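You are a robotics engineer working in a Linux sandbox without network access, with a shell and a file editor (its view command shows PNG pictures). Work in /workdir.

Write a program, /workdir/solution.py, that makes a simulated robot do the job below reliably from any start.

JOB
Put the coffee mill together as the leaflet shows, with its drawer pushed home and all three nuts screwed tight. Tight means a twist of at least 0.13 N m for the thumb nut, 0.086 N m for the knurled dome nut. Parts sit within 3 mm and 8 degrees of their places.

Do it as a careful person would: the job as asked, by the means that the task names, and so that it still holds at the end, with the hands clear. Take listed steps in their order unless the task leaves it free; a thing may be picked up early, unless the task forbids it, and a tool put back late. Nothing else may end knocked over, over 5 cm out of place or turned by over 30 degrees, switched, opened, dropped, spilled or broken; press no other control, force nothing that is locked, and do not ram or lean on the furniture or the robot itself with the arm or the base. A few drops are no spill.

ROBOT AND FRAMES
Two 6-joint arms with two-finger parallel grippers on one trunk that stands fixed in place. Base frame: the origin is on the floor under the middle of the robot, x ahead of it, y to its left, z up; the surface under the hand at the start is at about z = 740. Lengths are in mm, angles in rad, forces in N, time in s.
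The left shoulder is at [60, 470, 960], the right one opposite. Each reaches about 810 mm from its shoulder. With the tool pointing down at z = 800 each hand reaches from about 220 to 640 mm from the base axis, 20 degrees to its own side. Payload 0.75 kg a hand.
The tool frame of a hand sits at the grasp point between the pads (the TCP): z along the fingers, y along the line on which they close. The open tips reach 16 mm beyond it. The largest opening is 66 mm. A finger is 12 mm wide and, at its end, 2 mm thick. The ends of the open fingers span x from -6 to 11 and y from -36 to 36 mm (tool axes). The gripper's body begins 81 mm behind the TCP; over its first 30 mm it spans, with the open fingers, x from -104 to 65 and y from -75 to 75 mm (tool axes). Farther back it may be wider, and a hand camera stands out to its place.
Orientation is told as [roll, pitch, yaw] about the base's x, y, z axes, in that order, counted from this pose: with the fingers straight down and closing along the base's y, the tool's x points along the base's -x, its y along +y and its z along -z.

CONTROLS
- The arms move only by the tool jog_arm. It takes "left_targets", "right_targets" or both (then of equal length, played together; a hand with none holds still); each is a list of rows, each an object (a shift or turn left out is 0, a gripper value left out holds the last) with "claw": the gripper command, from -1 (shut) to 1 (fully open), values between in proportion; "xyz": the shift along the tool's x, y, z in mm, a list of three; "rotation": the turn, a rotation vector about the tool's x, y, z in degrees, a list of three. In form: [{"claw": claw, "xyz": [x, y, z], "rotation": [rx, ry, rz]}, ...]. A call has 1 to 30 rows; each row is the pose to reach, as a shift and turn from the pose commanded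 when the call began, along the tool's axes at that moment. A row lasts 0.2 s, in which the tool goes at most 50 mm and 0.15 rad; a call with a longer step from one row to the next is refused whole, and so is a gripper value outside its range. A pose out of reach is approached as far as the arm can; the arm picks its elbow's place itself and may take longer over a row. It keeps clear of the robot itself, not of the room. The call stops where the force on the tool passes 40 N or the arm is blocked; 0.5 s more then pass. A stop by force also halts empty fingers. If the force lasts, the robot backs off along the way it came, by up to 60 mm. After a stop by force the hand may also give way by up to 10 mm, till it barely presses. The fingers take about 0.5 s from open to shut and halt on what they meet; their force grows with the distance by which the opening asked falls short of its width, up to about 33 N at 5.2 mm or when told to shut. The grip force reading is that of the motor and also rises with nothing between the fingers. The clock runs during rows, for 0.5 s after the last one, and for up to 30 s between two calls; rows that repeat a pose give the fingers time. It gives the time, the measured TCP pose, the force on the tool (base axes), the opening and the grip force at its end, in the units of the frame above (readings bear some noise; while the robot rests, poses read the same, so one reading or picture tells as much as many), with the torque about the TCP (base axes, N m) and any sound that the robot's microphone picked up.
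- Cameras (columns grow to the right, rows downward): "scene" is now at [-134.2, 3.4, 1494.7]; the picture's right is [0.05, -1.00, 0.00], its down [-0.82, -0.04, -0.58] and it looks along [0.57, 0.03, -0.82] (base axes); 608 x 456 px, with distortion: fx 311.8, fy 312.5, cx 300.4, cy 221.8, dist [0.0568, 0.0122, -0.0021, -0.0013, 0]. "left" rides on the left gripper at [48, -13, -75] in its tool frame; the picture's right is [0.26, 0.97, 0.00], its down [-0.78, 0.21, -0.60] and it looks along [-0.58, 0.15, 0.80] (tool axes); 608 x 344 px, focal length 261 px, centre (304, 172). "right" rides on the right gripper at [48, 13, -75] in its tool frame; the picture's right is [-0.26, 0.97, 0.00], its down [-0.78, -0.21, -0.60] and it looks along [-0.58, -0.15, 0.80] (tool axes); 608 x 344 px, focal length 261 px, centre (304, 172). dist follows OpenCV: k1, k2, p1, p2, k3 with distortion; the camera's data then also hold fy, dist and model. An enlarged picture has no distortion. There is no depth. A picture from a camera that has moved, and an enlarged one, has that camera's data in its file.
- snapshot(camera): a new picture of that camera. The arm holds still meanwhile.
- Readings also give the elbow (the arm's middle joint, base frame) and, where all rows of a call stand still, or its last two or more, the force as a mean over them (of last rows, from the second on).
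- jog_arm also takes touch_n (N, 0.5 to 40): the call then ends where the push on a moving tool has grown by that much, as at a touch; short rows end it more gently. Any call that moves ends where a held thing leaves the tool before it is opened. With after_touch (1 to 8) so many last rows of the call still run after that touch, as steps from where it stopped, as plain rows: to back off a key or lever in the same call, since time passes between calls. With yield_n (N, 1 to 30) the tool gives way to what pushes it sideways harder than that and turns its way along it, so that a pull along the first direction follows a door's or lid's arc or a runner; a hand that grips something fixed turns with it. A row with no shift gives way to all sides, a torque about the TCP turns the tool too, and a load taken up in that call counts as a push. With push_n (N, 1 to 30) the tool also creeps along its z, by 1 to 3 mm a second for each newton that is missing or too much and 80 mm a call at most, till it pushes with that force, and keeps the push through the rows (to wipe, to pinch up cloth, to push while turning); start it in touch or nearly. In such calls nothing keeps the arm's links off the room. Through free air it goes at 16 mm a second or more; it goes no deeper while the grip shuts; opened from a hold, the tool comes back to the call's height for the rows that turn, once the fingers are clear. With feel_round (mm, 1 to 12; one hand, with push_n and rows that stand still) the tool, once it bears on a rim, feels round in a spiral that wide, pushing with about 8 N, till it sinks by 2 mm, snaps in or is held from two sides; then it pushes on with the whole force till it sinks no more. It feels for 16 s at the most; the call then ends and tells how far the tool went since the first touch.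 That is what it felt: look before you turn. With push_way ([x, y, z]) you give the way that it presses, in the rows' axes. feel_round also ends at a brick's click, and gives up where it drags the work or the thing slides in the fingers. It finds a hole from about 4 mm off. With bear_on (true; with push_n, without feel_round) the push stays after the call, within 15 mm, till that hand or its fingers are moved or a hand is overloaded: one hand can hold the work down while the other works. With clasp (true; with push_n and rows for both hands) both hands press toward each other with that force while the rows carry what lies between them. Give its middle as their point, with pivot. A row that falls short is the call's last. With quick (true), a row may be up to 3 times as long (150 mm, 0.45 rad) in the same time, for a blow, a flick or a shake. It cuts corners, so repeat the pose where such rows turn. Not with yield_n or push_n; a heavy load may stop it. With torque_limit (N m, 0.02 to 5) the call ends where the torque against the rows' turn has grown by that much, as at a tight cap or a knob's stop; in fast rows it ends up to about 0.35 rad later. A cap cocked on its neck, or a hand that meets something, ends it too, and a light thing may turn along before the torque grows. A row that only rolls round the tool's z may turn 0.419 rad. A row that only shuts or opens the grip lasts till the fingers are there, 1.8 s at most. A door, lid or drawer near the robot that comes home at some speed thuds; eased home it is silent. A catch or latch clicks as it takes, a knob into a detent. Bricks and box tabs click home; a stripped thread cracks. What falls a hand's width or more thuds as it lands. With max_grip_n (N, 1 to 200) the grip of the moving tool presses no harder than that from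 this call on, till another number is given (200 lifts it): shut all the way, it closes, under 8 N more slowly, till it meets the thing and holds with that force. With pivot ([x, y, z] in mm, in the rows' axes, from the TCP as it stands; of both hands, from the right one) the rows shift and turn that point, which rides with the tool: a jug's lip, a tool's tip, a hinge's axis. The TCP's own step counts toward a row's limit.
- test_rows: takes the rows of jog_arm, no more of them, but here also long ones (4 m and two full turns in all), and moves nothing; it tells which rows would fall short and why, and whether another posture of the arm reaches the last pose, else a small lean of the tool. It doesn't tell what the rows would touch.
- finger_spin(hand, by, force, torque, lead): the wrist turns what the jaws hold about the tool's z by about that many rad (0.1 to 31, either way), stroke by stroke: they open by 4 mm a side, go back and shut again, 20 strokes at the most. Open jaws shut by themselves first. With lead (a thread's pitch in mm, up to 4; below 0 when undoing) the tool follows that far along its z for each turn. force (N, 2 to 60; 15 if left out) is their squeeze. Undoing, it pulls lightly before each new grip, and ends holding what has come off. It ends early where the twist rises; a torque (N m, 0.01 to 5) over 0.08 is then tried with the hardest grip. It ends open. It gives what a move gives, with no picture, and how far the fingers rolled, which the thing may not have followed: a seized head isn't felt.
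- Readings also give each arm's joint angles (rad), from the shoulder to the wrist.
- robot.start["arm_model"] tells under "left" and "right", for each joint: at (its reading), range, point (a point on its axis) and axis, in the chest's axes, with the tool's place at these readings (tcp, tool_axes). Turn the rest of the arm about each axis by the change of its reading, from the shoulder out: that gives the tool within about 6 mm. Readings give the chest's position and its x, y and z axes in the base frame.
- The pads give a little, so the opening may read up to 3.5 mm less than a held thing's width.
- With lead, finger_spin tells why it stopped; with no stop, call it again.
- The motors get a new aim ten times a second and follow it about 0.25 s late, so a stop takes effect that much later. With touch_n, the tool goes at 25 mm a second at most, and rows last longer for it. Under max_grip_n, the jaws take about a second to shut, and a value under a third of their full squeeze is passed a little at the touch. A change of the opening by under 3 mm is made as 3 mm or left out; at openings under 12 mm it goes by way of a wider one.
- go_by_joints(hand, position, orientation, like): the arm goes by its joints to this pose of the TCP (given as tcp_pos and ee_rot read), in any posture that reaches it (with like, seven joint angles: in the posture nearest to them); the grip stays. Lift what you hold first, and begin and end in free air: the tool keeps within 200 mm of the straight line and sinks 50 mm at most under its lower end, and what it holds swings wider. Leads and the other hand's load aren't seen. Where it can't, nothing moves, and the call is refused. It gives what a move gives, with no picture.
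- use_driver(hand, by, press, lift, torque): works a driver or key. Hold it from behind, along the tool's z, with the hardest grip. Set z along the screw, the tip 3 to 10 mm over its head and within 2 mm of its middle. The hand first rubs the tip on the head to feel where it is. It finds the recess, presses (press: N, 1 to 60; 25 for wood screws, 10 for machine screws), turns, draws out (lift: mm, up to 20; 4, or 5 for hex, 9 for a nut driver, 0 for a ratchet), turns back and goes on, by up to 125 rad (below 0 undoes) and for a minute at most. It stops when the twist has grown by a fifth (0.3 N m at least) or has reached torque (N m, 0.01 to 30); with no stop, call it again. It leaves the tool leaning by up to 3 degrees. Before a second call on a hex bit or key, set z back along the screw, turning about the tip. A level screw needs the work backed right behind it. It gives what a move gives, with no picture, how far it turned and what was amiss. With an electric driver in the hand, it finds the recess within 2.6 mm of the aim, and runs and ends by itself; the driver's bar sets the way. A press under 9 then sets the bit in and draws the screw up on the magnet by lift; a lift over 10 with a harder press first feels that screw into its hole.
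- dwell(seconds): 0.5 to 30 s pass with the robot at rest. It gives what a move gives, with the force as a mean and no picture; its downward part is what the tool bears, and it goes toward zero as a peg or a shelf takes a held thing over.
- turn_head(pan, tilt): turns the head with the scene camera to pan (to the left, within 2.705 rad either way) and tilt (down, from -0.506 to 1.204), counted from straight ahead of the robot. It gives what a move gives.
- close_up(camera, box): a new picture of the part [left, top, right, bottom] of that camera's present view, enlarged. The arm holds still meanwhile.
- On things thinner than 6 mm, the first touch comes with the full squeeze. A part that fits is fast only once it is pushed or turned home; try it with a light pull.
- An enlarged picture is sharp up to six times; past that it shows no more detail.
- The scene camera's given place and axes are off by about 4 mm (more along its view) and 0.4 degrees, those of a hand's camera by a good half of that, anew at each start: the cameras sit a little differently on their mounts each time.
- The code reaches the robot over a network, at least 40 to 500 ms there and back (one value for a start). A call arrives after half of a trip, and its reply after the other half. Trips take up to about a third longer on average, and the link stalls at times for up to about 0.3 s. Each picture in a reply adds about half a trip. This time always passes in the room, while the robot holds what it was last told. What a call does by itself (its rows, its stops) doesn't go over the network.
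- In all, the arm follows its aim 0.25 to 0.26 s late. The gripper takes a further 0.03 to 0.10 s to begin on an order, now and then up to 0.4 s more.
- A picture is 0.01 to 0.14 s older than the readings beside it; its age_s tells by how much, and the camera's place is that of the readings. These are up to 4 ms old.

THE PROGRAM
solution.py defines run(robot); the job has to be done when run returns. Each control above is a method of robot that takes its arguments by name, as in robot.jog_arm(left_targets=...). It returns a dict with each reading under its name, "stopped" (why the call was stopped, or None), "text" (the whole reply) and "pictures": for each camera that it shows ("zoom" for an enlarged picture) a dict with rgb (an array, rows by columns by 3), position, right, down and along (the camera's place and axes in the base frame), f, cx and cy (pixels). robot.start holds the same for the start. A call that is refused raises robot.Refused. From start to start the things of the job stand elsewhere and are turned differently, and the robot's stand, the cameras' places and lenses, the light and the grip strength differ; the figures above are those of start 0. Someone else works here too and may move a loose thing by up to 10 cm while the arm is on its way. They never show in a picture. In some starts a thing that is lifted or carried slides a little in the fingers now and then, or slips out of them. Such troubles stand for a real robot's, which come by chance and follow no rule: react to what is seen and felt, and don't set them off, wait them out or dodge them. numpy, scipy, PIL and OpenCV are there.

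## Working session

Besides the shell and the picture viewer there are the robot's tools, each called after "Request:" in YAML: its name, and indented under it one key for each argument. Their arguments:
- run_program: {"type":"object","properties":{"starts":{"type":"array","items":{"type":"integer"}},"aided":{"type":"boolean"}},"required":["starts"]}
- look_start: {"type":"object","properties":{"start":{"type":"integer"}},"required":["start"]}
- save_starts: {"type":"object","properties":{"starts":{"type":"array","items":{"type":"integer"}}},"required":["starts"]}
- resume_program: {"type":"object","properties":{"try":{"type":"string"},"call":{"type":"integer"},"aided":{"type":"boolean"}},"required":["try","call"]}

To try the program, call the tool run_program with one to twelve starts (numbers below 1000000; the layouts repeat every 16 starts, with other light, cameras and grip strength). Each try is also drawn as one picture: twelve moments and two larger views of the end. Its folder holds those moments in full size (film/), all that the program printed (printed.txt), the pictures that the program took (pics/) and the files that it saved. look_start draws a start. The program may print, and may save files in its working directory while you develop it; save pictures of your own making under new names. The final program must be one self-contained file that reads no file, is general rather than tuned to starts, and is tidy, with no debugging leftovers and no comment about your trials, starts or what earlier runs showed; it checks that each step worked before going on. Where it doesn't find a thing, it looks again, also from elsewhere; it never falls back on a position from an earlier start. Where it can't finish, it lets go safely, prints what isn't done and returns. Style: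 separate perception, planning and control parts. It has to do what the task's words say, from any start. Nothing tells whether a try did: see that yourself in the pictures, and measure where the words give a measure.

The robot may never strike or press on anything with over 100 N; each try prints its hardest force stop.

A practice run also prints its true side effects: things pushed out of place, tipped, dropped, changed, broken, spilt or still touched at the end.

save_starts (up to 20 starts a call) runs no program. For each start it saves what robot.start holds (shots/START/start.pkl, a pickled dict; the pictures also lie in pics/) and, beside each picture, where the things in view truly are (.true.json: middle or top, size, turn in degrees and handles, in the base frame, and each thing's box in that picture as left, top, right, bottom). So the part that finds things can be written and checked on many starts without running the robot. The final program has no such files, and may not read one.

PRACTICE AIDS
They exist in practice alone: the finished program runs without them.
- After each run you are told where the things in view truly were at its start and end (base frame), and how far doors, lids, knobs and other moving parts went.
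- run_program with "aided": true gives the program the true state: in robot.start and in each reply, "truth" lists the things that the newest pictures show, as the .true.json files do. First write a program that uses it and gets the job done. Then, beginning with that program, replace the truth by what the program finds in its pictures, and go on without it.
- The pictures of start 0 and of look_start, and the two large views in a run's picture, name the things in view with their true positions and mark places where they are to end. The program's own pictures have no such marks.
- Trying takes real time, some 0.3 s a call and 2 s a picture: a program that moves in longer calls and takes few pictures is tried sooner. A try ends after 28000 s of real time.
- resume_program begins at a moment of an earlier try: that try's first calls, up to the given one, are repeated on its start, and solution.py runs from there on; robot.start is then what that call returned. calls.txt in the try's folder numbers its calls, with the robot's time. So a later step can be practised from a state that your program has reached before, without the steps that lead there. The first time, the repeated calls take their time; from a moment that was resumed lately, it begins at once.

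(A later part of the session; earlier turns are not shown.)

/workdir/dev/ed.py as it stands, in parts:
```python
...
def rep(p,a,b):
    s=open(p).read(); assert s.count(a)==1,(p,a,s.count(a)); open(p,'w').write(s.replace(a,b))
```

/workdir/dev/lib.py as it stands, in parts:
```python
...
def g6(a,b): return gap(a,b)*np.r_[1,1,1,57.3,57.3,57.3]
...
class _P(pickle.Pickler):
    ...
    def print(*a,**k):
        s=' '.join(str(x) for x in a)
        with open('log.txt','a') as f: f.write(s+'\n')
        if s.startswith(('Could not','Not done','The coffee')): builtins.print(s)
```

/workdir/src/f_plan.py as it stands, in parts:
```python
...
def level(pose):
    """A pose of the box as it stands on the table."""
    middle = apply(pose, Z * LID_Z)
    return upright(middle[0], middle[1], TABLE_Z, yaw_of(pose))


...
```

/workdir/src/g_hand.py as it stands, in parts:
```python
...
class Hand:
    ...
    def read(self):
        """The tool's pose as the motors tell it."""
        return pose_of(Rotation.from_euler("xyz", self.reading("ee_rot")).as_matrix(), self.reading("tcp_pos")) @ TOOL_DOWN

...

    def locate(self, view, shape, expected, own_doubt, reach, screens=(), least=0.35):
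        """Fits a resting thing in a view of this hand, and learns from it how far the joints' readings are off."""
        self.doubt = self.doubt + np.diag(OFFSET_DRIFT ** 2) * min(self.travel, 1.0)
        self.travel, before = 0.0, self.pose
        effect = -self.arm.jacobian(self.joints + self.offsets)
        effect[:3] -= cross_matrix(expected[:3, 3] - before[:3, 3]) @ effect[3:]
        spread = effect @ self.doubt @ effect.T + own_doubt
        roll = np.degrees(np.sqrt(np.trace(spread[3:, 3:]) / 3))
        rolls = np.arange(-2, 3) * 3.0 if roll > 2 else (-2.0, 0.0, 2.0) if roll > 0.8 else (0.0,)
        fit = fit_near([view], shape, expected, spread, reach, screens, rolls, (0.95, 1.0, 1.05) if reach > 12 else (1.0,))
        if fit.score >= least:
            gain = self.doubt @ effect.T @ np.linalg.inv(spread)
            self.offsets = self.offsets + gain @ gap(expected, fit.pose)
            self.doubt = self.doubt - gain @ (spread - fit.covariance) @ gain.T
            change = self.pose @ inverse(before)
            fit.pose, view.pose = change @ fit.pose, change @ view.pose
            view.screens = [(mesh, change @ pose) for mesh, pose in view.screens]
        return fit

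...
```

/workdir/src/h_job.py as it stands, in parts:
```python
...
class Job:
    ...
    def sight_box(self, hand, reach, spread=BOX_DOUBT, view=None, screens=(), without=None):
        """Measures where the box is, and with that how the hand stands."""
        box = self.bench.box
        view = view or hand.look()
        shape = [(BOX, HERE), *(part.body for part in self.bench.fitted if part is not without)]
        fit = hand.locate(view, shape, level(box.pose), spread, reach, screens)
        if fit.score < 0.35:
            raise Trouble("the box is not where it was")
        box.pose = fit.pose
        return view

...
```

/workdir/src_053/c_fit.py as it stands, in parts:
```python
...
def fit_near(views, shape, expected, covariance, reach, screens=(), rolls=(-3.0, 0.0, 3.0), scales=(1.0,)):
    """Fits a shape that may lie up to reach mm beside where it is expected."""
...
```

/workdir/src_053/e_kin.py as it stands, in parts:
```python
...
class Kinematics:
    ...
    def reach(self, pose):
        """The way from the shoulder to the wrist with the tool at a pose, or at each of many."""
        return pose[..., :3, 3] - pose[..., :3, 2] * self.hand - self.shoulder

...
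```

```bash
cd /workdir && cat src/d_survey.py src/d_cameras.py; grep -n "box is not where\|Could not" runs/054_start76/log.txt runs/054_start76/printed.txt | head
```

```text
# =============================================================================
# Perception: finding the parts on the table.
# =============================================================================


def ring_of(radius, z, n=6):
    return circle(radius, z, n).tolist()


def lying(mesh, axis, degrees):
    """The pose in which a part lies on z = 0 when it has toppled about an axis."""
    pose = turn(axis, degrees)
    return shift(0.0, 0.0, -apply(pose, mesh.corners)[:, 2].min()) @ pose


class Stance:
    """A way that a part rests: its pose, after how many degrees it looks the same, whether it may be tipped, and spots of its colours."""

    def __init__(self, period, tips, pose=HERE, **spots):
        self.period, self.tips, self.pose = period, tips, pose
        self.spots = [(colour, np.array(point, float)) for colour, points in spots.items() for point in points]

    def centred(self, mesh):
        """The pose with the part's middle over the origin."""
        return shift(-apply(self.pose, mesh.middle) * [1, 1, 0]) @ self.pose

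    def doubt(self, mm, lean, yaw):
        return doubt(mm, [*[lean if self.tips else 0.5] * 2, yaw if self.period else 0.01])


class Kind:
    """A sort of part: its shape, its stances, whether it rolls, and how far it may twist and slide between the fingers."""

    def __init__(self, name, mesh, *stances, rolls=False, twist=0.0, slide=12.0, least=0.33):
        self.name, self.mesh, self.shape, self.stances = name, mesh, [(mesh, HERE)], stances
        self.rolls, self.twist, self.slide, self.least = rolls, twist, slide, least

    def unrolled(self, pose):
        """The same pose, but with the x of a round part that lies pointing down."""
        return pose @ turn(Z, heading(-pose[2, :2])) if self.rolls and 50 < tilt_of(pose) < 130 else pose

    def stance_at(self, pose):
        return max(self.stances, key=lambda stance: stance.pose[2, :3] @ self.unrolled(pose)[2, :3])


CRANK_SPOTS = {"steel": [[0, 0, 8], [20, 0, 3], [35, 0, 3], [50, 0, 3]], "red": [[80, 0, 18], [80, 0, 30]]}
KINDS = {kind.name: kind for kind in (
    Kind("box", BOX, Stance(360, False, red=[[x, y, LID_Z] for x in (-64, 0, 64) for y in (-64, 0, 64) if x or y],
                            brass=[[STUD_XY, STUD_XY, 95], [-STUD_XY, -STUD_XY, 95]], steel=ring_of(11, POCKET_Z, 4))),
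    Kind("hopper", HOPPER, Stance(180, True, brass=ring_of(38, 40, 8) + [[x, 0, 3] for x in (-75, -55, 55, 75)]), twist=3.0),
    Kind("ring", RING, Stance(60, True, steel=ring_of(19.5, 23, 12))),
    Kind("crank", CRANK, *(Stance(360, True, lying(CRANK, X, roll), **CRANK_SPOTS) for roll in (0, 90, -90)), twist=3.0),
    Kind("drawer", DRAWER, Stance(360, True, red=[[x, -35, 36] for x in (-24, -12, 0, 12, 24)], brass=[[0, -50, 24]],
                                  plain=[[x, y, 30] for x in (-26, 26) for y in (10, 50)])),
    Kind("spindle", SPINDLE, Stance(60, False, steel=ring_of(5, 24, 4) + [[0, 0, 33]], plain=ring_of(25, 24, 4)),
         Stance(360, True, lying(SPINDLE, Y, 96.7), steel=[[0, -7, 19], [0, 7, 19], *([0, 0, z] for z in (19, 30, 45, 60, 75, 90))],
                plain=[[0, y, z] for y in (-18, 18) for z in (50, 80)]), rolls=True, twist=3.0, slide=48.0),
    Kind("thumb nut", THUMB_NUT, Stance(0, False, brass=ring_of(6.5, 15) + [[0, 0, 5], [0, 0, 10]], plain=ring_of(24, 8)),
         Stance(180, False, lying(THUMB_NUT, Y, 90), brass=[[0, y, z] for y in (-5, 5) for z in (4, 12)],
                plain=[[0, -24, 8], [0, 24, 8], [0, 0, -18], [0, 0, 34]]), rolls=True),
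    Kind("dome nut", DOME_NUT, Stance(0, False, chrome=ring_of(4, 18, 4), plain=ring_of(22, 12)),
         Stance(360, False, lying(DOME_NUT, Y, 90), chrome=[[-8, y, z] for y in (-3, 3) for z in (7, 13)],
                plain=[[0, -24, 10], [0, 24, 10], [0, 0, -15], [0, 0, 36]]), rolls=True, least=0.18))}
BOARDS = {"left": Mesh(block((-120, 120), (-95, 95), (0, 9.5))), "right": Mesh(block((-120, 120), (-105, 105), (0, 9.5)))}
TABLE_X, TABLE_Y = (200.0, 790.0), (-500.0, 560.0)
FARTHEST_X = 715.0
PLAN_SCALE = 0.7
SCAN = np.array([-170.0, 170.0])


def ramp(value, low, high):
    return np.clip((value - low) / (high - low), 0.0, 1.0)


def colour_maps(view):
    """How much each pixel looks like each material, judged against the table. Paper and the robot count as plain."""
    light = np.log(view.rgb.astype(np.float32) + 8.0)
    light -= np.median(light[::2, ::2].reshape(-1, 3), axis=0)
    warm, yellow, dark = light[..., 0] - light[..., 1], light[..., 1] - light[..., 2], -light.mean(2)
    grey = ramp(-warm, 0.08, 0.17) * ramp(-yellow, 0.08, 0.2)
    maps = {"brass": ramp(yellow, 0.2, 0.42)}
    maps["red"] = ramp(warm, 0.04, 0.12) * ramp(dark, 0.15, 0.35) * (1 - maps["brass"])
    maps["steel"] = np.maximum(ramp(dark, 0.35, 0.7) * ramp(-warm, -0.06, 0.04), grey)
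    maps["chrome"] = grey * ramp(-dark, -0.7, -0.4)
    sheets = cv2.morphologyEx((grey > 0.5).astype(np.uint8), cv2.MORPH_OPEN, np.ones((15, 31), np.uint8))
    sheets = cv2.dilate(cv2.morphologyEx(sheets, cv2.MORPH_CLOSE, np.ones((1, 151), np.uint8)), np.ones((7, 75), np.uint8))
    maps = {colour: shares * (1 - sheets) for colour, shares in maps.items()}
    maps["plain"] = 1 - np.max(list(maps.values()), axis=0)
    return maps


def covered(view, mesh, pose):
    """The pixels that a body takes up."""
    mask = np.zeros(view.rgb.shape[:2], np.uint8)
    for face in np.round(view.project(apply(pose, mesh.faces))).astype(np.int32):
        cv2.fillConvexPoly(mask, face, 1)
    return cv2.dilate(mask, np.ones((3, 3), np.uint8)) > 0


class Survey:
    """What stands where in a plan view. Things that have been found hide what is looked for later."""

    GRID = 3.0

    def __init__(self, plan):
        self.plan, self.coarse, self.bodies = plan, plan.halved(), []
        self.colours = colour_maps(self.coarse)

    def add(self, mesh, pose, beneath=False):
        """Takes a body's colours out of the search. Of one that may be beneath what is looked for, only the wood's."""
        self.bodies.append((mesh, pose))
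        mask = covered(self.coarse, mesh, pose)
        for colour in ("red", "plain") if beneath else self.colours:
            self.colours[colour][mask] = 0.7 if colour == "plain" else 0.0

    def guesses(self, kind, stance, level):
        """The poses at which the colours fit best."""
        maps = {colour: cv2.GaussianBlur(shares, (0, 0), 1.25) for colour, shares in self.colours.items()}
        size = (int((FARTHEST_X - TABLE_X[0]) / self.GRID), int((TABLE_Y[1] - TABLE_Y[0]) / self.GRID))
        cells = np.array([[0, 0], [100, 0], [0, 100]], np.float32)
        period, peaks = max(stance.period, 1.0), []
        for yaw in np.arange(0.0, period, 10.0):
            first = upright(TABLE_X[0], TABLE_Y[0], level, yaw) @ stance.pose
            own, plain = [], []
            for colour, point in stance.spots:
                pixels = self.coarse.project(apply(first, point) + np.c_[cells, np.zeros(3)] * self.GRID)
                warp = cv2.getAffineTransform(cells, pixels.astype(np.float32))
                shares = cv2.warpAffine(maps[colour], warp, size, flags=cv2.INTER_LINEAR | cv2.WARP_INVERSE_MAP)
                (plain if colour == "plain" else own).append(shares)
            match = np.mean(own, axis=0) * (0.3 + 0.7 * np.mean(plain, axis=0) if plain else 1.0)
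            for row, column in zip(*np.nonzero((match >= cv2.dilate(match, np.ones((9, 9)))) & (match > 0.25))):
                peaks.append((match[row, column], yaw, shift(column * self.GRID, row * self.GRID, 0.0) @ first))
        kept = []
        for match, yaw, pose in sorted(peaks, key=lambda peak: -peak[0]):
            middle = apply(pose, kind.mesh.middle)
            if all(length(middle - apply(other, kind.mesh.middle)) > 20 or abs(wrap(yaw - its, period)) > 25 for _, its, other in kept):
                kept.append((match, yaw, pose))
                if len(kept) == (12 if period == 360 else 8):
                    break
        return [(match, pose) for match, _, pose in kept]

    def slid(self, kind, pose, reach):
        """How well the outline matches at its best shift within reach mm, and the pose there."""
        middle = apply(pose, kind.mesh.middle)
        outline = Outline(self.plan, [(kind.mesh, pose)], self.bodies, 6.0, 150)
        match, offset = self.plan.edge_map.best_shifts(outline, reach / PLAN_SCALE)[0]
        there = self.plan.on_level(self.plan.project(middle) + offset, middle[2])
        return match * min(len(outline) / 20, 1.0), shift(there - middle) @ pose

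    def refined(self, kind, stance, pose):
        """Turns and tips a guess for as long as its outline matches better."""
        match, pose = self.slid(kind, pose, 8 + kind.mesh.radius / 3)
        for degrees in (10.0, 10.0, 5.0, 5.0, 2.5):
            middle = apply(pose, kind.mesh.middle)
            ways = [*([Z, -Z] if stance.period else []), *(circle(1, 0, 8) if stance.tips else [])]
            tried = [self.slid(kind, turn(way, degrees, middle) @ pose, 8 + kind.mesh.radius / 6) for way in ways]
            match, pose = max([(match, pose), *tried], key=lambda one: one[0])
        return match, pose

    def find(self, kind, level=(TABLE_Z + BOARD_Z) / 2):
        """The best fit of a kind of part that rests at about a height. Its score is 0 where there is none."""
        fits = [(0.0, Fit(HERE))]
        for stance in kind.stances:
            starts = [(colours, *self.refined(kind, stance, guess)) for colours, guess in self.guesses(kind, stance, level)]
            for colours, _, pose in sorted(starts, key=lambda start: -start[1] - 0.2 * start[0])[:4]:
                spread = stance.doubt([8, 8, 6 if kind.mesh is BOX else 1], 4.0, 6.0)
                fit = fit_pose([self.plan], kind.shape, pose, spread, screens=self.bodies, reaches=(12, 8, 6, 4, 3, 3))
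                fit.pose = kind.unrolled(fit.pose)
                fits.append((fit.score + 0.3 * colours - (0.0 if stance is kind.stances[0] else 0.12), fit))
        return max(fits, key=lambda fit: fit[0])[1]

    def find_mill(self, shape, last):
        """The box with what is fitted to it, turned the same way round as it last was."""
        fits = [] if last is None else [fit_near([self.plan], shape, last, doubt([10, 10, 3], [0.3, 0.3, 4]), 30.0)]
        if not fits or fits[0].score < 0.5:
            fits.append(self.find(KINDS["box"], TABLE_Z))
            if last is not None and abs(wrap(yaw_of(fits[-1].pose) - yaw_of(last))) > 90:
                fits[-1].pose = fits[-1].pose @ turn(Z, 180)
        if max(fit.score for fit in fits) < 0.25:
            raise Trouble("the box is not in sight")
        return max(fits, key=lambda fit: fit.score)

    def find_board(self, side):
        mesh, fits = BOARDS[side], []
        edges = EdgeMap(self.plan, 4)
        for yaw in range(-12, 13, 2):
            pose = upright(540.0, 230.0 if side == "left" else -190.0, TABLE_Z, yaw)
            match, offset = edges.best_shifts(Outline(self.plan, [(mesh, pose)], (), 10.0, 150), 230)[0]
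            there = self.plan.on_level(self.plan.project(pose[:3, 3]) + offset, TABLE_Z)
            fits.append((match, shift(there - pose[:3, 3]) @ pose))
        pose = max(fits, key=lambda fit: fit[0])[1]
        return fit_pose([self.plan], [(mesh, HERE)], pose, doubt([8, 8, 0.3], [0.1, 0.1, 3]), screens=self.bodies)


def list_guesses(kind, pose, eye):
    """The poses that a part may truly have which was seen from afar at a pose.
    Its stance and heading may be mistaken; one that is bigger than a nut may also lean, or stand on something."""
    middle, height = apply(pose, kind.mesh.middle), apply(pose, kind.mesh.corners)[:, 2].min()
    rests = [upright(*middle[:2], height, yaw_of(pose) + yaw) @ stance.centred(kind.mesh)
             for stance in kind.stances for yaw in range(0, max(stance.period, 1), 15)]
    leans, towards = [HERE, *(turn(way, 14.0, middle) for way in circle(1, 0, 8))], (eye - middle) / (eye - middle)[2]
    return rests + [shift(towards * rise) @ lean @ pose for rise in (0.0, 9.0, 18.0) for lean in leans if "nut" not in kind.name]


def fit_guesses(view, kind, guesses, screens):
    """The best fit near any of some guesses, with each stance given its chance."""
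    groups = [[guess for guess in guesses if kind.stance_at(guess) is stance] for stance in kind.stances]
    fits = [fit_best(view, kind.shape, group, doubt([5, 5, 4], [4, 4, 8]), 15.0, screens) for group in groups if group]
    return max(fits, key=lambda fit: fit.score)


def opening_shows(view, box):
    """Above 0 where a view shows the drawer's dark opening at the box's -y, below 0 where it shows a plain wall."""
    xs, zs = (grid.ravel() for grid in np.meshgrid(np.arange(-56.0, 57.0, 2.0), np.arange(13.0, 40.0, 2.0)))
    points = apply(box, np.stack([xs, np.full(len(xs), -60.5), zs], 1))
    pixels = view.project(points)
    seen = view.holds(pixels) & ~view.hidden(points, [(BOX, box), *view.screens])
    facing = unit(view.eye - points.mean(0)) @ -box[:3, 1]
    inner, outer = seen & (np.abs(xs) < 25), seen & (np.abs(xs) > 34)
    if facing < 0.1 or min(inner.sum(), outer.sum()) < 15:
        return 0.0
    light = cv2.remap(view.rgb.mean(2).astype(np.float32), pixels[None].astype(np.float32), None, cv2.INTER_LINEAR)[0] + 5
    return facing * (np.log(np.percentile(light[outer], 30) / np.percentile(light[inner], 30)) - 0.35)


class Thing:
    def __init__(self, kind, pose):
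        self.kind, self.pose = kind, pose

    @property
    def body(self):
        return self.kind.mesh, self.pose

    @property
    def middle(self):
        return apply(self.pose, self.kind.mesh.middle)

    @property
    def stance(self):
        return self.kind.stance_at(self.pose)


SURVEY_ORDER = ("hopper", "ring", "crank", "drawer", "spindle", "thumb nut", "dome nut")


class Bench:
    """What is known to be where: the box, the parts that are fitted to it, the loose parts and the boards."""

    def __init__(self, link):
        self.link, self.camera, self.head = link, Camera(link, "scene", link.robot.start["pictures"]["scene"]), None
        self.box, self.fitted, self.loose, self.boards, self.cups = None, [], [], [], []
        self.views, self.plan = [], None

    @property
    def mill(self):
        """The box with what is fitted to it, as a shape."""
        return [(BOX, HERE), *(part.body for part in self.fitted)]

    def bodies(self, without=None):
        mill = [] if self.box is None or without is self.box else [(mesh, self.box.pose @ place) for mesh, place in self.mill]
        return [*mill, *(thing.body for thing in self.loose if thing is not without), *self.cups]

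    def part(self, name):
        """The part of a kind that was fitted last."""
        return [part for part in self.fitted if part.kind.name == name][-1]

    def nearest(self, name):
        """The loose part of a kind that is nearest to the box, if there is one."""
        things = [thing for thing in self.loose if thing.kind.name == name]
        return min(things, key=lambda thing: length(thing.middle - self.box.middle), default=None)

    def room(self, without=None):
        return Room(self.bodies(without), self.boards)

    def photograph(self):
        if self.head is None:
            self.link.call("turn_head", pan=0.0, tilt=0.85)
            self.head = View(self.link.call("snapshot", camera="scene")["pictures"]["scene"]).pose
        xs, ys = np.linspace(*TABLE_X, 3), np.linspace(TABLE_Y[0] + 25, TABLE_Y[1] - 25, 4)
        self.views = [self.camera.close_up(self.head, rectangle(xs[i:], ys[k:], TABLE_Z), 12.0)
                      for i in range(2) for k in range(3)]

    def survey(self, held=()):
        """Finds everything in the newest photographs, but for the things that are held."""
        for view in self.views:
            view.pose = self.head
        self.plan = plan_view(self.views, (TABLE_X[0] - 10, TABLE_X[1] + 40), TABLE_Y, PLAN_SCALE)
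        survey = Survey(self.plan)
        self.box = Thing(KINDS["box"], level(survey.find_mill(self.mill, self.box and self.box.pose).pose))
        for mesh, place in self.mill:
            survey.add(mesh, self.box.pose @ place)
        self.loose = []
        for name in SURVEY_ORDER:
            for _ in range(1 + (name == "thumb nut") - sum(part.kind.name == name for part in (*self.fitted, *held))):
                fit = survey.find(KINDS[name])
                if fit.score > 0.25:
                    self.loose.append(Thing(KINDS[name], fit.pose))
                    survey.add(KINDS[name].mesh, fit.pose)
        self.boards = [(BOARDS[side], survey.find_board(side).pose) for side in BOARDS]
        for thing in self.loose:
            self.set_down(thing, self.plan.eye)
        self.cups = self.cups or [(CUP, thing.pose) for thing in self.loose if thing.kind.name == "spindle" and tilt_of(thing.pose) < 50]
        self.plan.forget()

    def scan(self, view, kind, spot):
        """The best fit of a kind of part round a spot in a hand's view. The spot is on the table or on the box's lid."""
        view.rgb = np.where(covered(view, *view.screens[0])[..., None], np.median(view.rgb, axis=(0, 1)), view.rgb).astype(np.uint8)
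        survey = Survey(plan_view([view], spot[0] + SCAN, spot[1] + SCAN, PLAN_SCALE))
        if spot[2] > BOARD_Z:
            survey.add(*self.box.body, beneath=True)
        for body in self.bodies()[1 if spot[2] > BOARD_Z else 0:]:
            survey.add(*body)
        return survey.find(kind, spot[2])

    def set_down(self, thing, eye):
        """Moves a thing along the line of sight until it rests on the table or a board, unless it is far above them."""
        ray, room = thing.middle - eye, Room([], self.boards)
        skin = apply(thing.pose, thing.kind.mesh.skin)
        for drop in np.arange(-12.0, 10.0):
            step = ray * drop / -ray[2]
            if (skin[:, 2] + step[2] - room.floor(skin + step, -3.0)).min() < 0.5:
                thing.pose = shift(step) @ thing.pose
                return

    def aim_head(self, box):
        """Corrects the head camera's axes so that it sees the box where the hands do."""
        eye, lid = self.head[:3, 3], Z * LID_Z
        seen, felt = unit(apply(self.box.pose, lid) - eye), unit(apply(box, lid) - eye)
        self.head = spin(np.cross(seen, felt), eye) @ self.head

# =============================================================================
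# Perception: the cameras.
# =============================================================================


class Camera:
    """Takes enlarged pictures of places, given in the frame of the camera's pose."""

    def __init__(self, link, name, picture):
        self.link, self.name = link, name
        self.size = np.array(picture["rgb"].shape[1::-1], float)
        self.matrix = np.array([[picture["f"], 0, picture["cx"]], [0, picture.get("fy", picture["f"]), picture["cy"]],
                                [0, 0, 1.0]])
        self.distortion = np.asarray(picture.get("dist", np.zeros(5)), float)

    def close_up(self, pose, points=None, margin=0.0):
        """A view that holds the points, with a margin in mm; without points, the widest one."""
        low, high = np.zeros(2), self.size
        if points is not None:
            local = apply(inverse(pose), points).reshape(-1, 3)
            local[:, 2] = np.maximum(local[:, 2], 20.0)
            pixels = cv2.projectPoints(local, np.zeros(3), np.zeros(3), self.matrix, self.distortion)[0][:, 0]
            pad = margin * self.matrix[0, 0] / local[:, 2:]
            low, high = np.clip((pixels - pad).min(0), 0, self.size), np.clip((pixels + pad).max(0), 0, self.size)
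        span = self.size * np.clip(((high - low) / self.size).max(), 1 / 6, 1.0)
        corner = np.clip((low + high - span) / 2, 0, self.size - span)
        box = [int(round(value)) for value in (*corner, *(corner + span))]
        view = View(self.link.call("close_up", camera=self.name, box=box)["pictures"]["zoom"])
        view.pose = pose
        return view


def plan_view(views, xs, ys, scale):
    """Joins views from one point into one that looks straight down, with scale mm a pixel on the table."""
    eye = views[0].eye
    size = (int((ys[1] - ys[0]) / scale), int((xs[1] - xs[0]) / scale))
    plan = View({"rgb": np.zeros((size[1], size[0], 3), np.uint8), "f": (eye[2] - TABLE_Z) / scale,
                 "cx": (ys[1] - eye[1]) / scale, "cy": (xs[1] - eye[0]) / scale,
                 "right": -Y, "down": -X, "along": -Z, "position": eye})
    total, weight = np.zeros(plan.rgb.shape, np.float32), np.full(plan.rgb.shape[:2], 1e-6, np.float32)
    corners = (np.array([[2, 2], [3, 2], [3, 3], [2, 3]]) * size / 5).astype(np.float32)
    for view in views:
        seen = view.project(plan.on_level(corners, TABLE_Z)).astype(np.float32)
        warp = cv2.getPerspectiveTransform(seen, corners)
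        ramps = [np.maximum(np.minimum(np.arange(n), np.arange(n)[::-1]) - 2.0, 0.0) for n in view.size]
        share = cv2.warpPerspective((np.minimum.outer(ramps[1], ramps[0]) ** 3).astype(np.float32), warp, size)
        total += cv2.warpPerspective(view.rgb, warp, size, flags=cv2.INTER_CUBIC) * share[..., None]
        weight += share
    plan.rgb = np.clip(total / weight[..., None] + 0.5, 0, 255).astype(np.uint8)
    plan.rgb[weight < 0.5] = np.median(views[0].rgb, axis=(0, 1))
    return plan
runs/054_start76/log.txt:154:Could not put in the spindle: the box is not where it was.
runs/054_start76/printed.txt:1:Could not put in the spindle: the box is not where it was.
```

```bash
cd /workdir && cat > /tmp/e.py <<'EOF'
exec(open('dev/ed.py').read())
rep('src/g_hand.py', '''    def locate(self, view, shape, expected, own_doubt, reach, screens=(), least=0.35):
        """Fits a resting thing in a view of this hand, and learns from it how far the joints' readings are off."""
''', '''    def locate(self, view, shape, expected, own_doubt, reach, screens=(), least=0.35, wider=0.0):
        """Fits a resting thing in a view of this hand, and learns from it how far the joints' readings are off.
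        A thing that is in plain sight and yet fits poorly within reach is also looked for within a wider reach."""
        def fit_within(limit):
            return fit_near([view], shape, expected, spread, limit, screens, rolls, (0.95, 1.0, 1.05) if limit > 12 else (1.0,))

''')
rep('src/g_hand.py', '''        fit = fit_near([view], shape, expected, spread, reach, screens, rolls, (0.95, 1.0, 1.05) if reach > 12 else (1.0,))
''', '''        fit = fit_within(reach)
        if wider > reach and fit.score < 0.45 and fit.count >= 80:
            other = fit_within(wider)
            print("  WIDER", g6(fit.pose, other.pose), fit.score, fit.count, other.score, other.count)  #dev
            fit = other if other.score > fit.score + 0.12 else fit
''')
rep('src/h_job.py', '''        fit = hand.locate(view, shape, level(box.pose), spread, reach, screens)
''', '''        fit = hand.locate(view, shape, level(box.pose), spread, reach, screens, wider=15.0)
''')
EOF
python3 /tmp/e.py; rm -rf src_055; cp -r src src_055; python3 build.py; cp solution.py solution_055.py; awk 'length>140' solution.py; grep -n "print(\|#dev\|g6(\|open(" solution.py; wc -l solution.py; python3 -m pyflakes solution.py 2>&1 | head; head -40 solution.py
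```

```text
2368:            print(f"Could not {name}: {trouble}.")
2386:            print(f"Could not clear the hands: {trouble}.")
2387:    print("Not done: " + ", ".join(undone) + "." if undone else "The coffee mill is put together.")
2387 solution.py
python3.13: No module named pyflakes
from copy import copy
from functools import cached_property, lru_cache
from itertools import product

import cv2
import numpy as np
from scipy.spatial import ConvexHull, cKDTree
from scipy.spatial.transform import Rotation

# =============================================================================
# Geometry. Lengths are in mm; a pose is a 4 x 4 matrix.
# =============================================================================

X, Y, Z = np.eye(3)
ORIGIN = np.zeros(3)
TOOL_DOWN = np.diag([-1.0, 1.0, -1.0, 1.0])


def unit(v):
    v = np.asarray(v, float)
    return v / np.maximum(np.linalg.norm(v, axis=-1, keepdims=True), 1e-12)


def length(v):
    return float(np.linalg.norm(v))


def pose_of(axes, origin):
    pose = np.eye(4)
    pose[:3, :3], pose[:3, 3] = axes, origin
    return pose


def shift(x, y=None, z=None):
    return pose_of(np.eye(3), x if y is None else (x, y, z))


def spin(rotvec, about=(0.0, 0.0, 0.0)):
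    """A turn by a rotation vector (rad) about a point."""
    axes = Rotation.from_rotvec(rotvec).as_matrix()
```

Request:
run_program:
  starts: [85,86,87,88,89,90,91,92,93,94,95,96]
  aided: false

```text
start 85: the program ran to its end; ended at 1383 s after 835 calls; force stops 0; side effects: none; picture: runs/055_start85/film.png
truly, at the start (base frame, mm): coffee mill box middle [487.0, 61.0, 791.0], turned -94.0 degrees; mill drawer middle [477.0, 384.0, 767.0], turned -156.0 degrees; ring burr middle [460.0, 189.0, 762.0], turned 163.0 degrees; burr spindle middle [615.0, 230.0, 804.0], turned -90.0 degrees; mill hopper middle [622.0, -267.0, 775.0], turned 92.0 degrees; mill crank middle [501.0, -297.0, 758.0], turned 144.0 degrees; thumb nut middle [443.0, -150.0, 758.0], turned 40.0 degrees; thumb nut middle [522.0, -66.0, 758.0], turned -99.0 degrees; knurled dome nut middle [369.0, -194.0, 750.0], turned -111.0 degrees; burr board middle [545.0, 275.0, 752.0], turned -90.0 degrees; hopper board middle [545.0, -155.0, 745.0], turned -90.0 degrees
truly, at the end (base frame, mm): coffee mill box middle [307.0, -71.0, 791.0], turned 175.0 degrees; mill drawer middle [309.0, -42.0, 769.0], turned 175.0 degrees; ring burr middle [307.0, -71.0, 827.0], turned 175.0 degrees; burr spindle middle [307.0, -71.0, 855.0], turned -82.0 degrees; mill hopper middle [308.0, -71.0, 853.0], turned -140.0 degrees; mill crank middle [266.0, -65.0, 904.0], turned 174.0 degrees; thumb nut middle [251.0, -118.0, 839.0], turned 134.0 degrees; thumb nut middle [364.0, -24.0, 839.0], turned -30.0 degrees; knurled dome nut middle [308.0, -70.0, 908.0], turned 7.0 degrees
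The coffee mill is put together.

start 86: the program ran to its end; ended at 1743 s after 1092 calls; force stops 0; side effects: none; picture: runs/055_start86/film.png
truly, at the start (base frame, mm): coffee mill box middle [520.0, 8.0, 791.0], turned -92.0 degrees; mill drawer middle [459.0, 285.0, 769.0], turned -27.0 degrees; ring burr middle [562.0, 181.0, 762.0], turned 32.0 degrees; burr spindle middle [626.0, 194.0, 804.0], turned -86.0 degrees; mill hopper middle [613.0, -192.0, 776.0], turned 100.0 degrees; mill crank middle [472.0, -266.0, 768.0], turned 86.0 degrees; thumb nut middle [521.0, -129.0, 758.0], turned 50.0 degrees; thumb nut middle [476.0, -138.0, 758.0], turned -129.0 degrees; knurled dome nut middle [401.0, -288.0, 750.0], turned 174.0 degrees; hopper board middle [545.0, -205.0, 745.0], turned -90.0 degrees
truly, at the end (base frame, mm): coffee mill box middle [301.0, -78.0, 791.0], turned -176.0 degrees; mill drawer middle [299.0, -49.0, 769.0], turned -176.0 degrees; ring burr middle [301.0, -78.0, 827.0], turned -56.0 degrees; burr spindle middle [301.0, -78.0, 855.0], turned -74.0 degrees; mill hopper middle [301.0, -77.0, 853.0], turned 49.0 degrees; mill crank middle [258.0, -79.0, 903.0], turned -178.0 degrees; thumb nut middle [349.0, -23.0, 839.0], turned 130.0 degrees; thumb nut middle [252.0, -133.0, 839.0], turned 95.0 degrees; knurled dome nut middle [300.0, -77.0, 908.0], turned -124.0 degrees
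Could not put on the second thumb nut: the thumb nut has slipped out of the fingers.
The coffee mill is put together.

start 87: the program ran to its end; ended at 1367 s after 793 calls; force stops 0; side effects: none; picture: runs/055_start87/film.png
truly, at the start (base frame, mm): coffee mill box middle [496.0, 7.0, 791.0], turned 20.0 degrees; mill drawer middle [445.0, 291.0, 769.0], turned -58.0 degrees; ring burr middle [616.0, 273.0, 762.0], turned -27.0 degrees; burr spindle middle [626.0, 179.0, 804.0], turned -88.0 degrees; mill hopper middle [630.0, -248.0, 776.0], turned -92.0 degrees; mill crank middle [480.0, -226.0, 768.0], turned 20.0 degrees; thumb nut middle [536.0, -116.0, 758.0], turned 176.0 degrees; thumb nut middle [471.0, -120.0, 758.0], turned -70.0 degrees; knurled dome nut middle [459.0, -308.0, 760.0], turned 31.0 degrees; hopper board middle [545.0, -205.0, 745.0], turned -90.0 degrees; burr board middle [555.0, 221.0, 752.0], turned -88.0 degrees
truly, at the end (base frame, mm): coffee mill box middle [289.0, -83.0, 791.0], turned 176.0 degrees; mill drawer middle [290.0, -54.0, 769.0], turned 176.0 degrees; ring burr middle [289.0, -83.0, 827.0], turned -64.0 degrees; burr spindle middle [288.0, -83.0, 855.0], turned -80.0 degrees; mill hopper middle [289.0, -83.0, 853.0], turned -139.0 degrees; mill crank middle [246.0, -80.0, 903.0], turned 176.0 degrees; thumb nut middle [345.0, -35.0, 839.0], turned -173.0 degrees; thumb nut middle [233.0, -131.0, 839.0], turned 70.0 degrees; knurled dome nut middle [288.0, -83.0, 908.0], turned 116.0 degrees
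The coffee mill is put together.

start 88: the program ran to its end; ended at 1340 s after 786 calls; force stops 0; side effects: none; picture: runs/055_start88/film.png
truly, at the start (base frame, mm): coffee mill box middle [459.0, 16.0, 791.0], turned -114.0 degrees; mill drawer middle [536.0, 329.0, 769.0], turned -148.0 degrees; ring burr middle [570.0, 181.0, 762.0], turned -36.0 degrees; burr spindle middle [636.0, 201.0, 804.0], turned -84.0 degrees; mill hopper middle [644.0, -262.0, 776.0], turned 2.0 degrees; mill crank middle [408.0, -277.0, 765.0], turned 59.0 degrees; thumb nut middle [475.0, -126.0, 758.0], turned -129.0 degrees; thumb nut middle [521.0, -141.0, 758.0], turned -173.0 degrees; knurled dome nut middle [496.0, -332.0, 750.0], turned 156.0 degrees; burr board middle [562.0, 238.0, 752.0], turned -84.0 degrees; hopper board middle [545.0, -205.0, 745.0], turned -90.0 degrees
truly, at the end (base frame, mm): coffee mill box middle [310.0, -76.0, 791.0], turned -178.0 degrees; mill drawer middle [310.0, -47.0, 769.0], turned -178.0 degrees; ring burr middle [310.0, -76.0, 827.0], turned -118.0 degrees; burr spindle middle [310.0, -76.0, 855.0], turned -75.0 degrees; mill hopper middle [310.0, -76.0, 853.0], turned 48.0 degrees; mill crank middle [267.0, -77.0, 903.0], turned -179.0 degrees; thumb nut middle [260.0, -130.0, 839.0], turned -82.0 degrees; thumb nut middle [360.0, -22.0, 839.0], turned -169.0 degrees; knurled dome nut middle [309.0, -76.0, 908.0], turned 143.0 degrees
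The coffee mill is put together.

start 89: the program ran to its end; ended at 1495 s after 858 calls; force stops 0; side effects: none; picture: runs/055_start89/film.png
truly, at the start (base frame, mm): coffee mill box middle [525.0, -40.0, 791.0], turned 17.0 degrees; mill drawer middle [457.0, 220.0, 769.0], turned 3.0 degrees; ring burr middle [574.0, 216.0, 762.0], turned -49.0 degrees; burr spindle middle [625.0, 133.0, 804.0], turned -86.0 degrees; mill hopper middle [605.0, -255.0, 776.0], turned -90.0 degrees; mill crank middle [464.0, -284.0, 768.0], turned -36.0 degrees; thumb nut middle [536.0, -186.0, 758.0], turned -124.0 degrees; thumb nut middle [478.0, -168.0, 758.0], turned 136.0 degrees; knurled dome nut middle [379.0, -297.0, 750.0], turned -12.0 degrees; burr board middle [552.0, 173.0, 752.0], turned -86.0 degrees; hopper board middle [545.0, -255.0, 745.0], turned -90.0 degrees
truly, at the end (base frame, mm): coffee mill box middle [307.0, -74.0, 791.0], turned 176.0 degrees; mill drawer middle [308.0, -44.0, 769.0], turned 176.0 degrees; ring burr middle [306.0, -74.0, 827.0], turned -64.0 degrees; burr spindle middle [306.0, -73.0, 855.0], turned -81.0 degrees; mill hopper middle [306.0, -73.0, 853.0], turned -139.0 degrees; mill crank middle [264.0, -69.0, 903.0], turned 175.0 degrees; thumb nut middle [362.0, -25.0, 839.0], turned -118.0 degrees; thumb nut middle [251.0, -122.0, 839.0], turned -75.0 degrees; knurled dome nut middle [305.0, -72.0, 908.0], turned 39.0 degrees
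Could not put on the hopper: the hopper has slipped out of the fingers.
The coffee mill is put together.

start 90: the program ran to its end; ended at 1255 s after 774 calls; force stops 0; side effects: none; picture: runs/055_start90/film.png
truly, at the start (base frame, mm): coffee mill box middle [500.0, -48.0, 791.0], turned -84.0 degrees; mill drawer middle [572.0, 106.0, 769.0], turned -174.0 degrees; ring burr middle [430.0, 248.0, 759.0], turned -111.0 degrees; burr spindle middle [629.0, 126.0, 804.0], turned -88.0 degrees; mill hopper middle [635.0, -346.0, 776.0], turned 139.0 degrees; mill crank middle [440.0, -289.0, 768.0], turned 94.0 degrees; thumb nut middle [520.0, -195.0, 758.0], turned 90.0 degrees; thumb nut middle [520.0, -255.0, 758.0], turned 90.0 degrees; knurled dome nut middle [460.0, -373.0, 750.0], turned 100.0 degrees; hopper board middle [545.0, -255.0, 745.0], turned -90.0 degrees; burr board middle [557.0, 168.0, 752.0], turned -88.0 degrees
truly, at the end (base frame, mm): coffee mill box middle [291.0, -72.0, 791.0], turned -177.0 degrees; mill drawer middle [289.0, -42.0, 769.0], turned -177.0 degrees; ring burr middle [291.0, -71.0, 827.0], turned -57.0 degrees; burr spindle middle [290.0, -72.0, 855.0], turned -134.0 degrees; mill hopper middle [290.0, -71.0, 853.0], turned 48.0 degrees; mill crank middle [248.0, -73.0, 903.0], turned -178.0 degrees; thumb nut middle [242.0, -126.0, 839.0], turned -74.0 degrees; thumb nut middle [340.0, -17.0, 839.0], turned 134.0 degrees; knurled dome nut middle [289.0, -72.0, 908.0], turned 75.0 degrees
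The coffee mill is put together.

start 91: the program ran to its end; ended at 1272 s after 806 calls; force stops 1, the hardest at 40 N; side effects: none; picture: runs/055_start91/film.png
truly, at the start (base frame, mm): coffee mill box middle [566.0, 5.0, 791.0], turned 82.0 degrees; mill drawer middle [432.0, 261.0, 769.0], turned -48.0 degrees; ring burr middle [567.0, 301.0, 760.0], turned -86.0 degrees; burr spindle middle [626.0, 151.0, 804.0], turned -91.0 degrees; mill hopper middle [605.0, -205.0, 776.0], turned -90.0 degrees; mill crank middle [408.0, -300.0, 765.0], turned 55.0 degrees; thumb nut middle [534.0, -148.0, 758.0], turned 108.0 degrees; thumb nut middle [600.0, -331.0, 748.0], turned 16.0 degrees; knurled dome nut middle [546.0, -337.0, 750.0], turned 88.0 degrees; burr board middle [557.0, 198.0, 752.0], turned -91.0 degrees
truly, at the end (base frame, mm): coffee mill box middle [290.0, -77.0, 791.0], turned -180.0 degrees; mill drawer middle [290.0, -48.0, 769.0], turned -179.0 degrees; ring burr middle [290.0, -77.0, 827.0], turned 121.0 degrees; burr spindle middle [290.0, -76.0, 855.0], turned -74.0 degrees; mill hopper middle [290.0, -76.0, 853.0], turned -135.0 degrees; mill crank middle [248.0, -75.0, 903.0], turned 179.0 degrees; thumb nut middle [239.0, -129.0, 839.0], turned -94.0 degrees; thumb nut middle [342.0, -25.0, 839.0], turned -24.0 degrees; knurled dome nut middle [289.0, -76.0, 908.0], turned -92.0 degrees
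Could not put on the dome nut: the dome nut is not between the fingers.
The coffee mill is put together.

start 92: the program ran to its end; ended at 1332 s after 838 calls; force stops 0; side effects: none; picture: runs/055_start92/film.png
truly, at the start (base frame, mm): coffee mill box middle [493.0, -76.0, 791.0], turned -106.0 degrees; mill drawer middle [521.0, 239.0, 769.0], turned 69.0 degrees; ring burr middle [630.0, 223.0, 762.0], turned 157.0 degrees; burr spindle middle [641.0, 93.0, 804.0], turned -90.0 degrees; mill hopper middle [620.0, -355.0, 776.0], turned 3.0 degrees; mill crank middle [460.0, -306.0, 768.0], turned -90.0 degrees; thumb nut middle [480.0, -231.0, 758.0], turned -88.0 degrees; thumb nut middle [527.0, -236.0, 758.0], turned 116.0 degrees; knurled dome nut middle [377.0, -333.0, 750.0], turned 105.0 degrees; hopper board middle [545.0, -305.0, 745.0], turned -90.0 degrees; burr board middle [571.0, 138.0, 752.0], turned -90.0 degrees
truly, at the end (base frame, mm): coffee mill box middle [294.0, -79.0, 791.0], turned -177.0 degrees; mill drawer middle [292.0, -50.0, 769.0], turned -177.0 degrees; ring burr middle [294.0, -79.0, 827.0], turned 123.0 degrees; burr spindle middle [294.0, -79.0, 855.0], turned -71.0 degrees; mill hopper middle [294.0, -79.0, 853.0], turned -132.0 degrees; mill crank middle [252.0, -80.0, 904.0], turned -178.0 degrees; thumb nut middle [245.0, -133.0, 839.0], turned -89.0 degrees; thumb nut middle [344.0, -24.0, 839.0], turned 118.0 degrees; knurled dome nut middle [293.0, -79.0, 908.0], turned 153.0 degrees
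truly, parts that move: light switch rocker turns from -7 (shut) to 7 (open) degrees: -7 at the start, -7 to -7 on the way, -7 at the end
Could not put on the hopper: the hopper has slipped out of the fingers.
The coffee mill is put together.

start 93: the program ran to its end; ended at 1471 s after 799 calls; force stops 0; side effects: none; picture: runs/055_start93/film.png
truly, at the start (base frame, mm): coffee mill box middle [439.0, 14.0, 791.0], turned -64.0 degrees; mill drawer middle [590.0, 280.0, 769.0], turned 63.0 degrees; ring burr middle [446.0, 158.0, 762.0], turned 74.0 degrees; burr spindle middle [615.0, 180.0, 804.0], turned -90.0 degrees; mill hopper middle [605.0, -205.0, 776.0], turned -90.0 degrees; mill crank middle [390.0, -278.0, 764.0], turned -1.0 degrees; thumb nut middle [460.0, -139.0, 758.0], turned -5.0 degrees; thumb nut middle [520.0, -205.0, 758.0], turned 90.0 degrees; knurled dome nut middle [475.0, -255.0, 760.0], turned 70.0 degrees; hopper board middle [545.0, -205.0, 745.0], turned -90.0 degrees; burr board middle [545.0, 225.0, 752.0], turned -90.0 degrees
truly, at the end (base frame, mm): coffee mill box middle [301.0, -83.0, 791.0], turned -175.0 degrees; mill drawer middle [298.0, -54.0, 769.0], turned -175.0 degrees; ring burr middle [301.0, -82.0, 827.0], turned -54.0 degrees; burr spindle middle [301.0, -82.0, 855.0], turned -72.0 degrees; mill hopper middle [301.0, -82.0, 853.0], turned -129.0 degrees; mill crank middle [259.0, -85.0, 903.0], turned -176.0 degrees; thumb nut middle [254.0, -139.0, 839.0], turned 146.0 degrees; thumb nut middle [348.0, -26.0, 839.0], turned 116.0 degrees; knurled dome nut middle [300.0, -82.0, 908.0], turned 150.0 degrees
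The coffee mill is put together.

start 94: the program ran to its end; ended at 1433 s after 845 calls; force stops 0; side effects: none; picture: runs/055_start94/film.png
truly, at the start (base frame, mm): coffee mill box middle [480.0, 1.0, 791.0], turned 100.0 degrees; mill drawer middle [493.0, 314.0, 769.0], turned -112.0 degrees; ring burr middle [623.0, 293.0, 762.0], turned 159.0 degrees; burr spindle middle [620.0, 186.0, 804.0], turned -82.0 degrees; mill hopper middle [605.0, -205.0, 776.0], turned -90.0 degrees; mill crank middle [561.0, -326.0, 758.0], turned 179.0 degrees; thumb nut middle [432.0, -131.0, 758.0], turned 68.0 degrees; thumb nut middle [512.0, -189.0, 758.0], turned 23.0 degrees; knurled dome nut middle [414.0, -312.0, 750.0], turned -75.0 degrees; burr board middle [544.0, 220.0, 752.0], turned -82.0 degrees; hopper board middle [545.0, -205.0, 745.0], turned -90.0 degrees
truly, at the end (base frame, mm): coffee mill box middle [290.0, -76.0, 791.0], turned 179.0 degrees; mill drawer middle [291.0, -47.0, 769.0], turned 179.0 degrees; ring burr middle [290.0, -76.0, 827.0], turned 59.0 degrees; burr spindle middle [290.0, -75.0, 855.0], turned -78.0 degrees; mill hopper middle [290.0, -75.0, 853.0], turned -136.0 degrees; mill crank middle [247.0, -73.0, 903.0], turned 178.0 degrees; thumb nut middle [238.0, -127.0, 839.0], turned 89.0 degrees; thumb nut middle [343.0, -25.0, 839.0], turned 35.0 degrees; knurled dome nut middle [289.0, -75.0, 908.0], turned -49.0 degrees
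The coffee mill is put together.

start 95: the program ran to its end; ended at 1368 s after 816 calls; force stops 0; side effects: none; picture: runs/055_start95/film.png
truly, at the start (base frame, mm): coffee mill box middle [521.0, -46.0, 791.0], turned -81.0 degrees; mill drawer middle [498.0, 248.0, 769.0], turned 162.0 degrees; ring burr middle [405.0, 142.0, 758.0], turned 163.0 degrees; burr spindle middle [611.0, 117.0, 804.0], turned -95.0 degrees; mill hopper middle [605.0, -255.0, 776.0], turned -90.0 degrees; mill crank middle [460.0, -256.0, 768.0], turned -90.0 degrees; thumb nut middle [525.0, -167.0, 758.0], turned 162.0 degrees; thumb nut middle [533.0, -216.0, 758.0], turned 41.0 degrees; knurled dome nut middle [485.0, -381.0, 750.0], turned 93.0 degrees; hopper board middle [545.0, -255.0, 745.0], turned -90.0 degrees; burr board middle [545.0, 168.0, 752.0], turned -95.0 degrees
truly, at the end (base frame, mm): coffee mill box middle [293.0, -77.0, 791.0], turned -174.0 degrees; mill drawer middle [289.0, -48.0, 769.0], turned -174.0 degrees; ring burr middle [292.0, -77.0, 827.0], turned -114.0 degrees; burr spindle middle [292.0, -76.0, 855.0], turned -70.0 degrees; mill hopper middle [292.0, -76.0, 853.0], turned -129.0 degrees; mill crank middle [249.0, -80.0, 903.0], turned -175.0 degrees; thumb nut middle [246.0, -134.0, 839.0], turned -31.0 degrees; thumb nut middle [339.0, -20.0, 839.0], turned 46.0 degrees; knurled dome nut middle [291.0, -76.0, 908.0], turned 75.0 degrees
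Could not put on the hopper: the hopper has slipped out of the fingers.
The coffee mill is put together.

start 96: the program ran to its end; ended at 1569 s after 839 calls; force stops 0; side effects: none; picture: runs/055_start96/film.png
truly, at the start (base frame, mm): coffee mill box middle [440.0, 120.0, 791.0], turned -164.0 degrees; mill drawer middle [534.0, 431.0, 768.0], turned 68.0 degrees; ring burr middle [410.0, 258.0, 759.0], turned 86.0 degrees; burr spindle middle [613.0, 280.0, 804.0], turned -93.0 degrees; mill hopper middle [613.0, -136.0, 776.0], turned 80.0 degrees; mill crank middle [460.0, -106.0, 768.0], turned -90.0 degrees; thumb nut middle [428.0, -28.0, 758.0], turned -35.0 degrees; thumb nut middle [525.0, -39.0, 758.0], turned -108.0 degrees; knurled dome nut middle [492.0, -208.0, 760.0], turned 148.0 degrees; hopper board middle [545.0, -105.0, 745.0], turned -90.0 degrees; burr board middle [545.0, 328.0, 752.0], turned -93.0 degrees
truly, at the end (base frame, mm): coffee mill box middle [307.0, -79.0, 791.0], turned 179.0 degrees; mill drawer middle [308.0, -50.0, 769.0], turned 179.0 degrees; ring burr middle [307.0, -79.0, 827.0], turned -61.0 degrees; burr spindle middle [306.0, -78.0, 855.0], turned -137.0 degrees; mill hopper middle [307.0, -78.0, 853.0], turned 44.0 degrees; mill crank middle [264.0, -77.0, 904.0], turned 178.0 degrees; thumb nut middle [360.0, -28.0, 839.0], turned -10.0 degrees; thumb nut middle [254.0, -130.0, 839.0], turned 110.0 degrees; knurled dome nut middle [306.0, -78.0, 908.0], turned 42.0 degrees; burr board middle [545.0, 329.0, 752.0], turned -93.0 degrees
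Could not put in the drawer: the drawer is not where it was.
The coffee mill is put together.
```

```bash
cd /workdir; ls runs/055_start91 | head; grep -n -i "stop" runs/055_start91/calls.txt | head -20; head -5 runs/055_start91/calls.txt; cat runs/055_start91/printed.txt
```

```text
calls.txt
film
film.png
pics
printed.txt
solution.py
1 0.1 s close_up
2 0.5 s close_up
3 3.7 s jog_arm
4 6.6 s jog_arm
5 7.9 s turn_head
Could not put on the dome nut: the dome nut is not between the fingers.
The coffee mill is put together.
```

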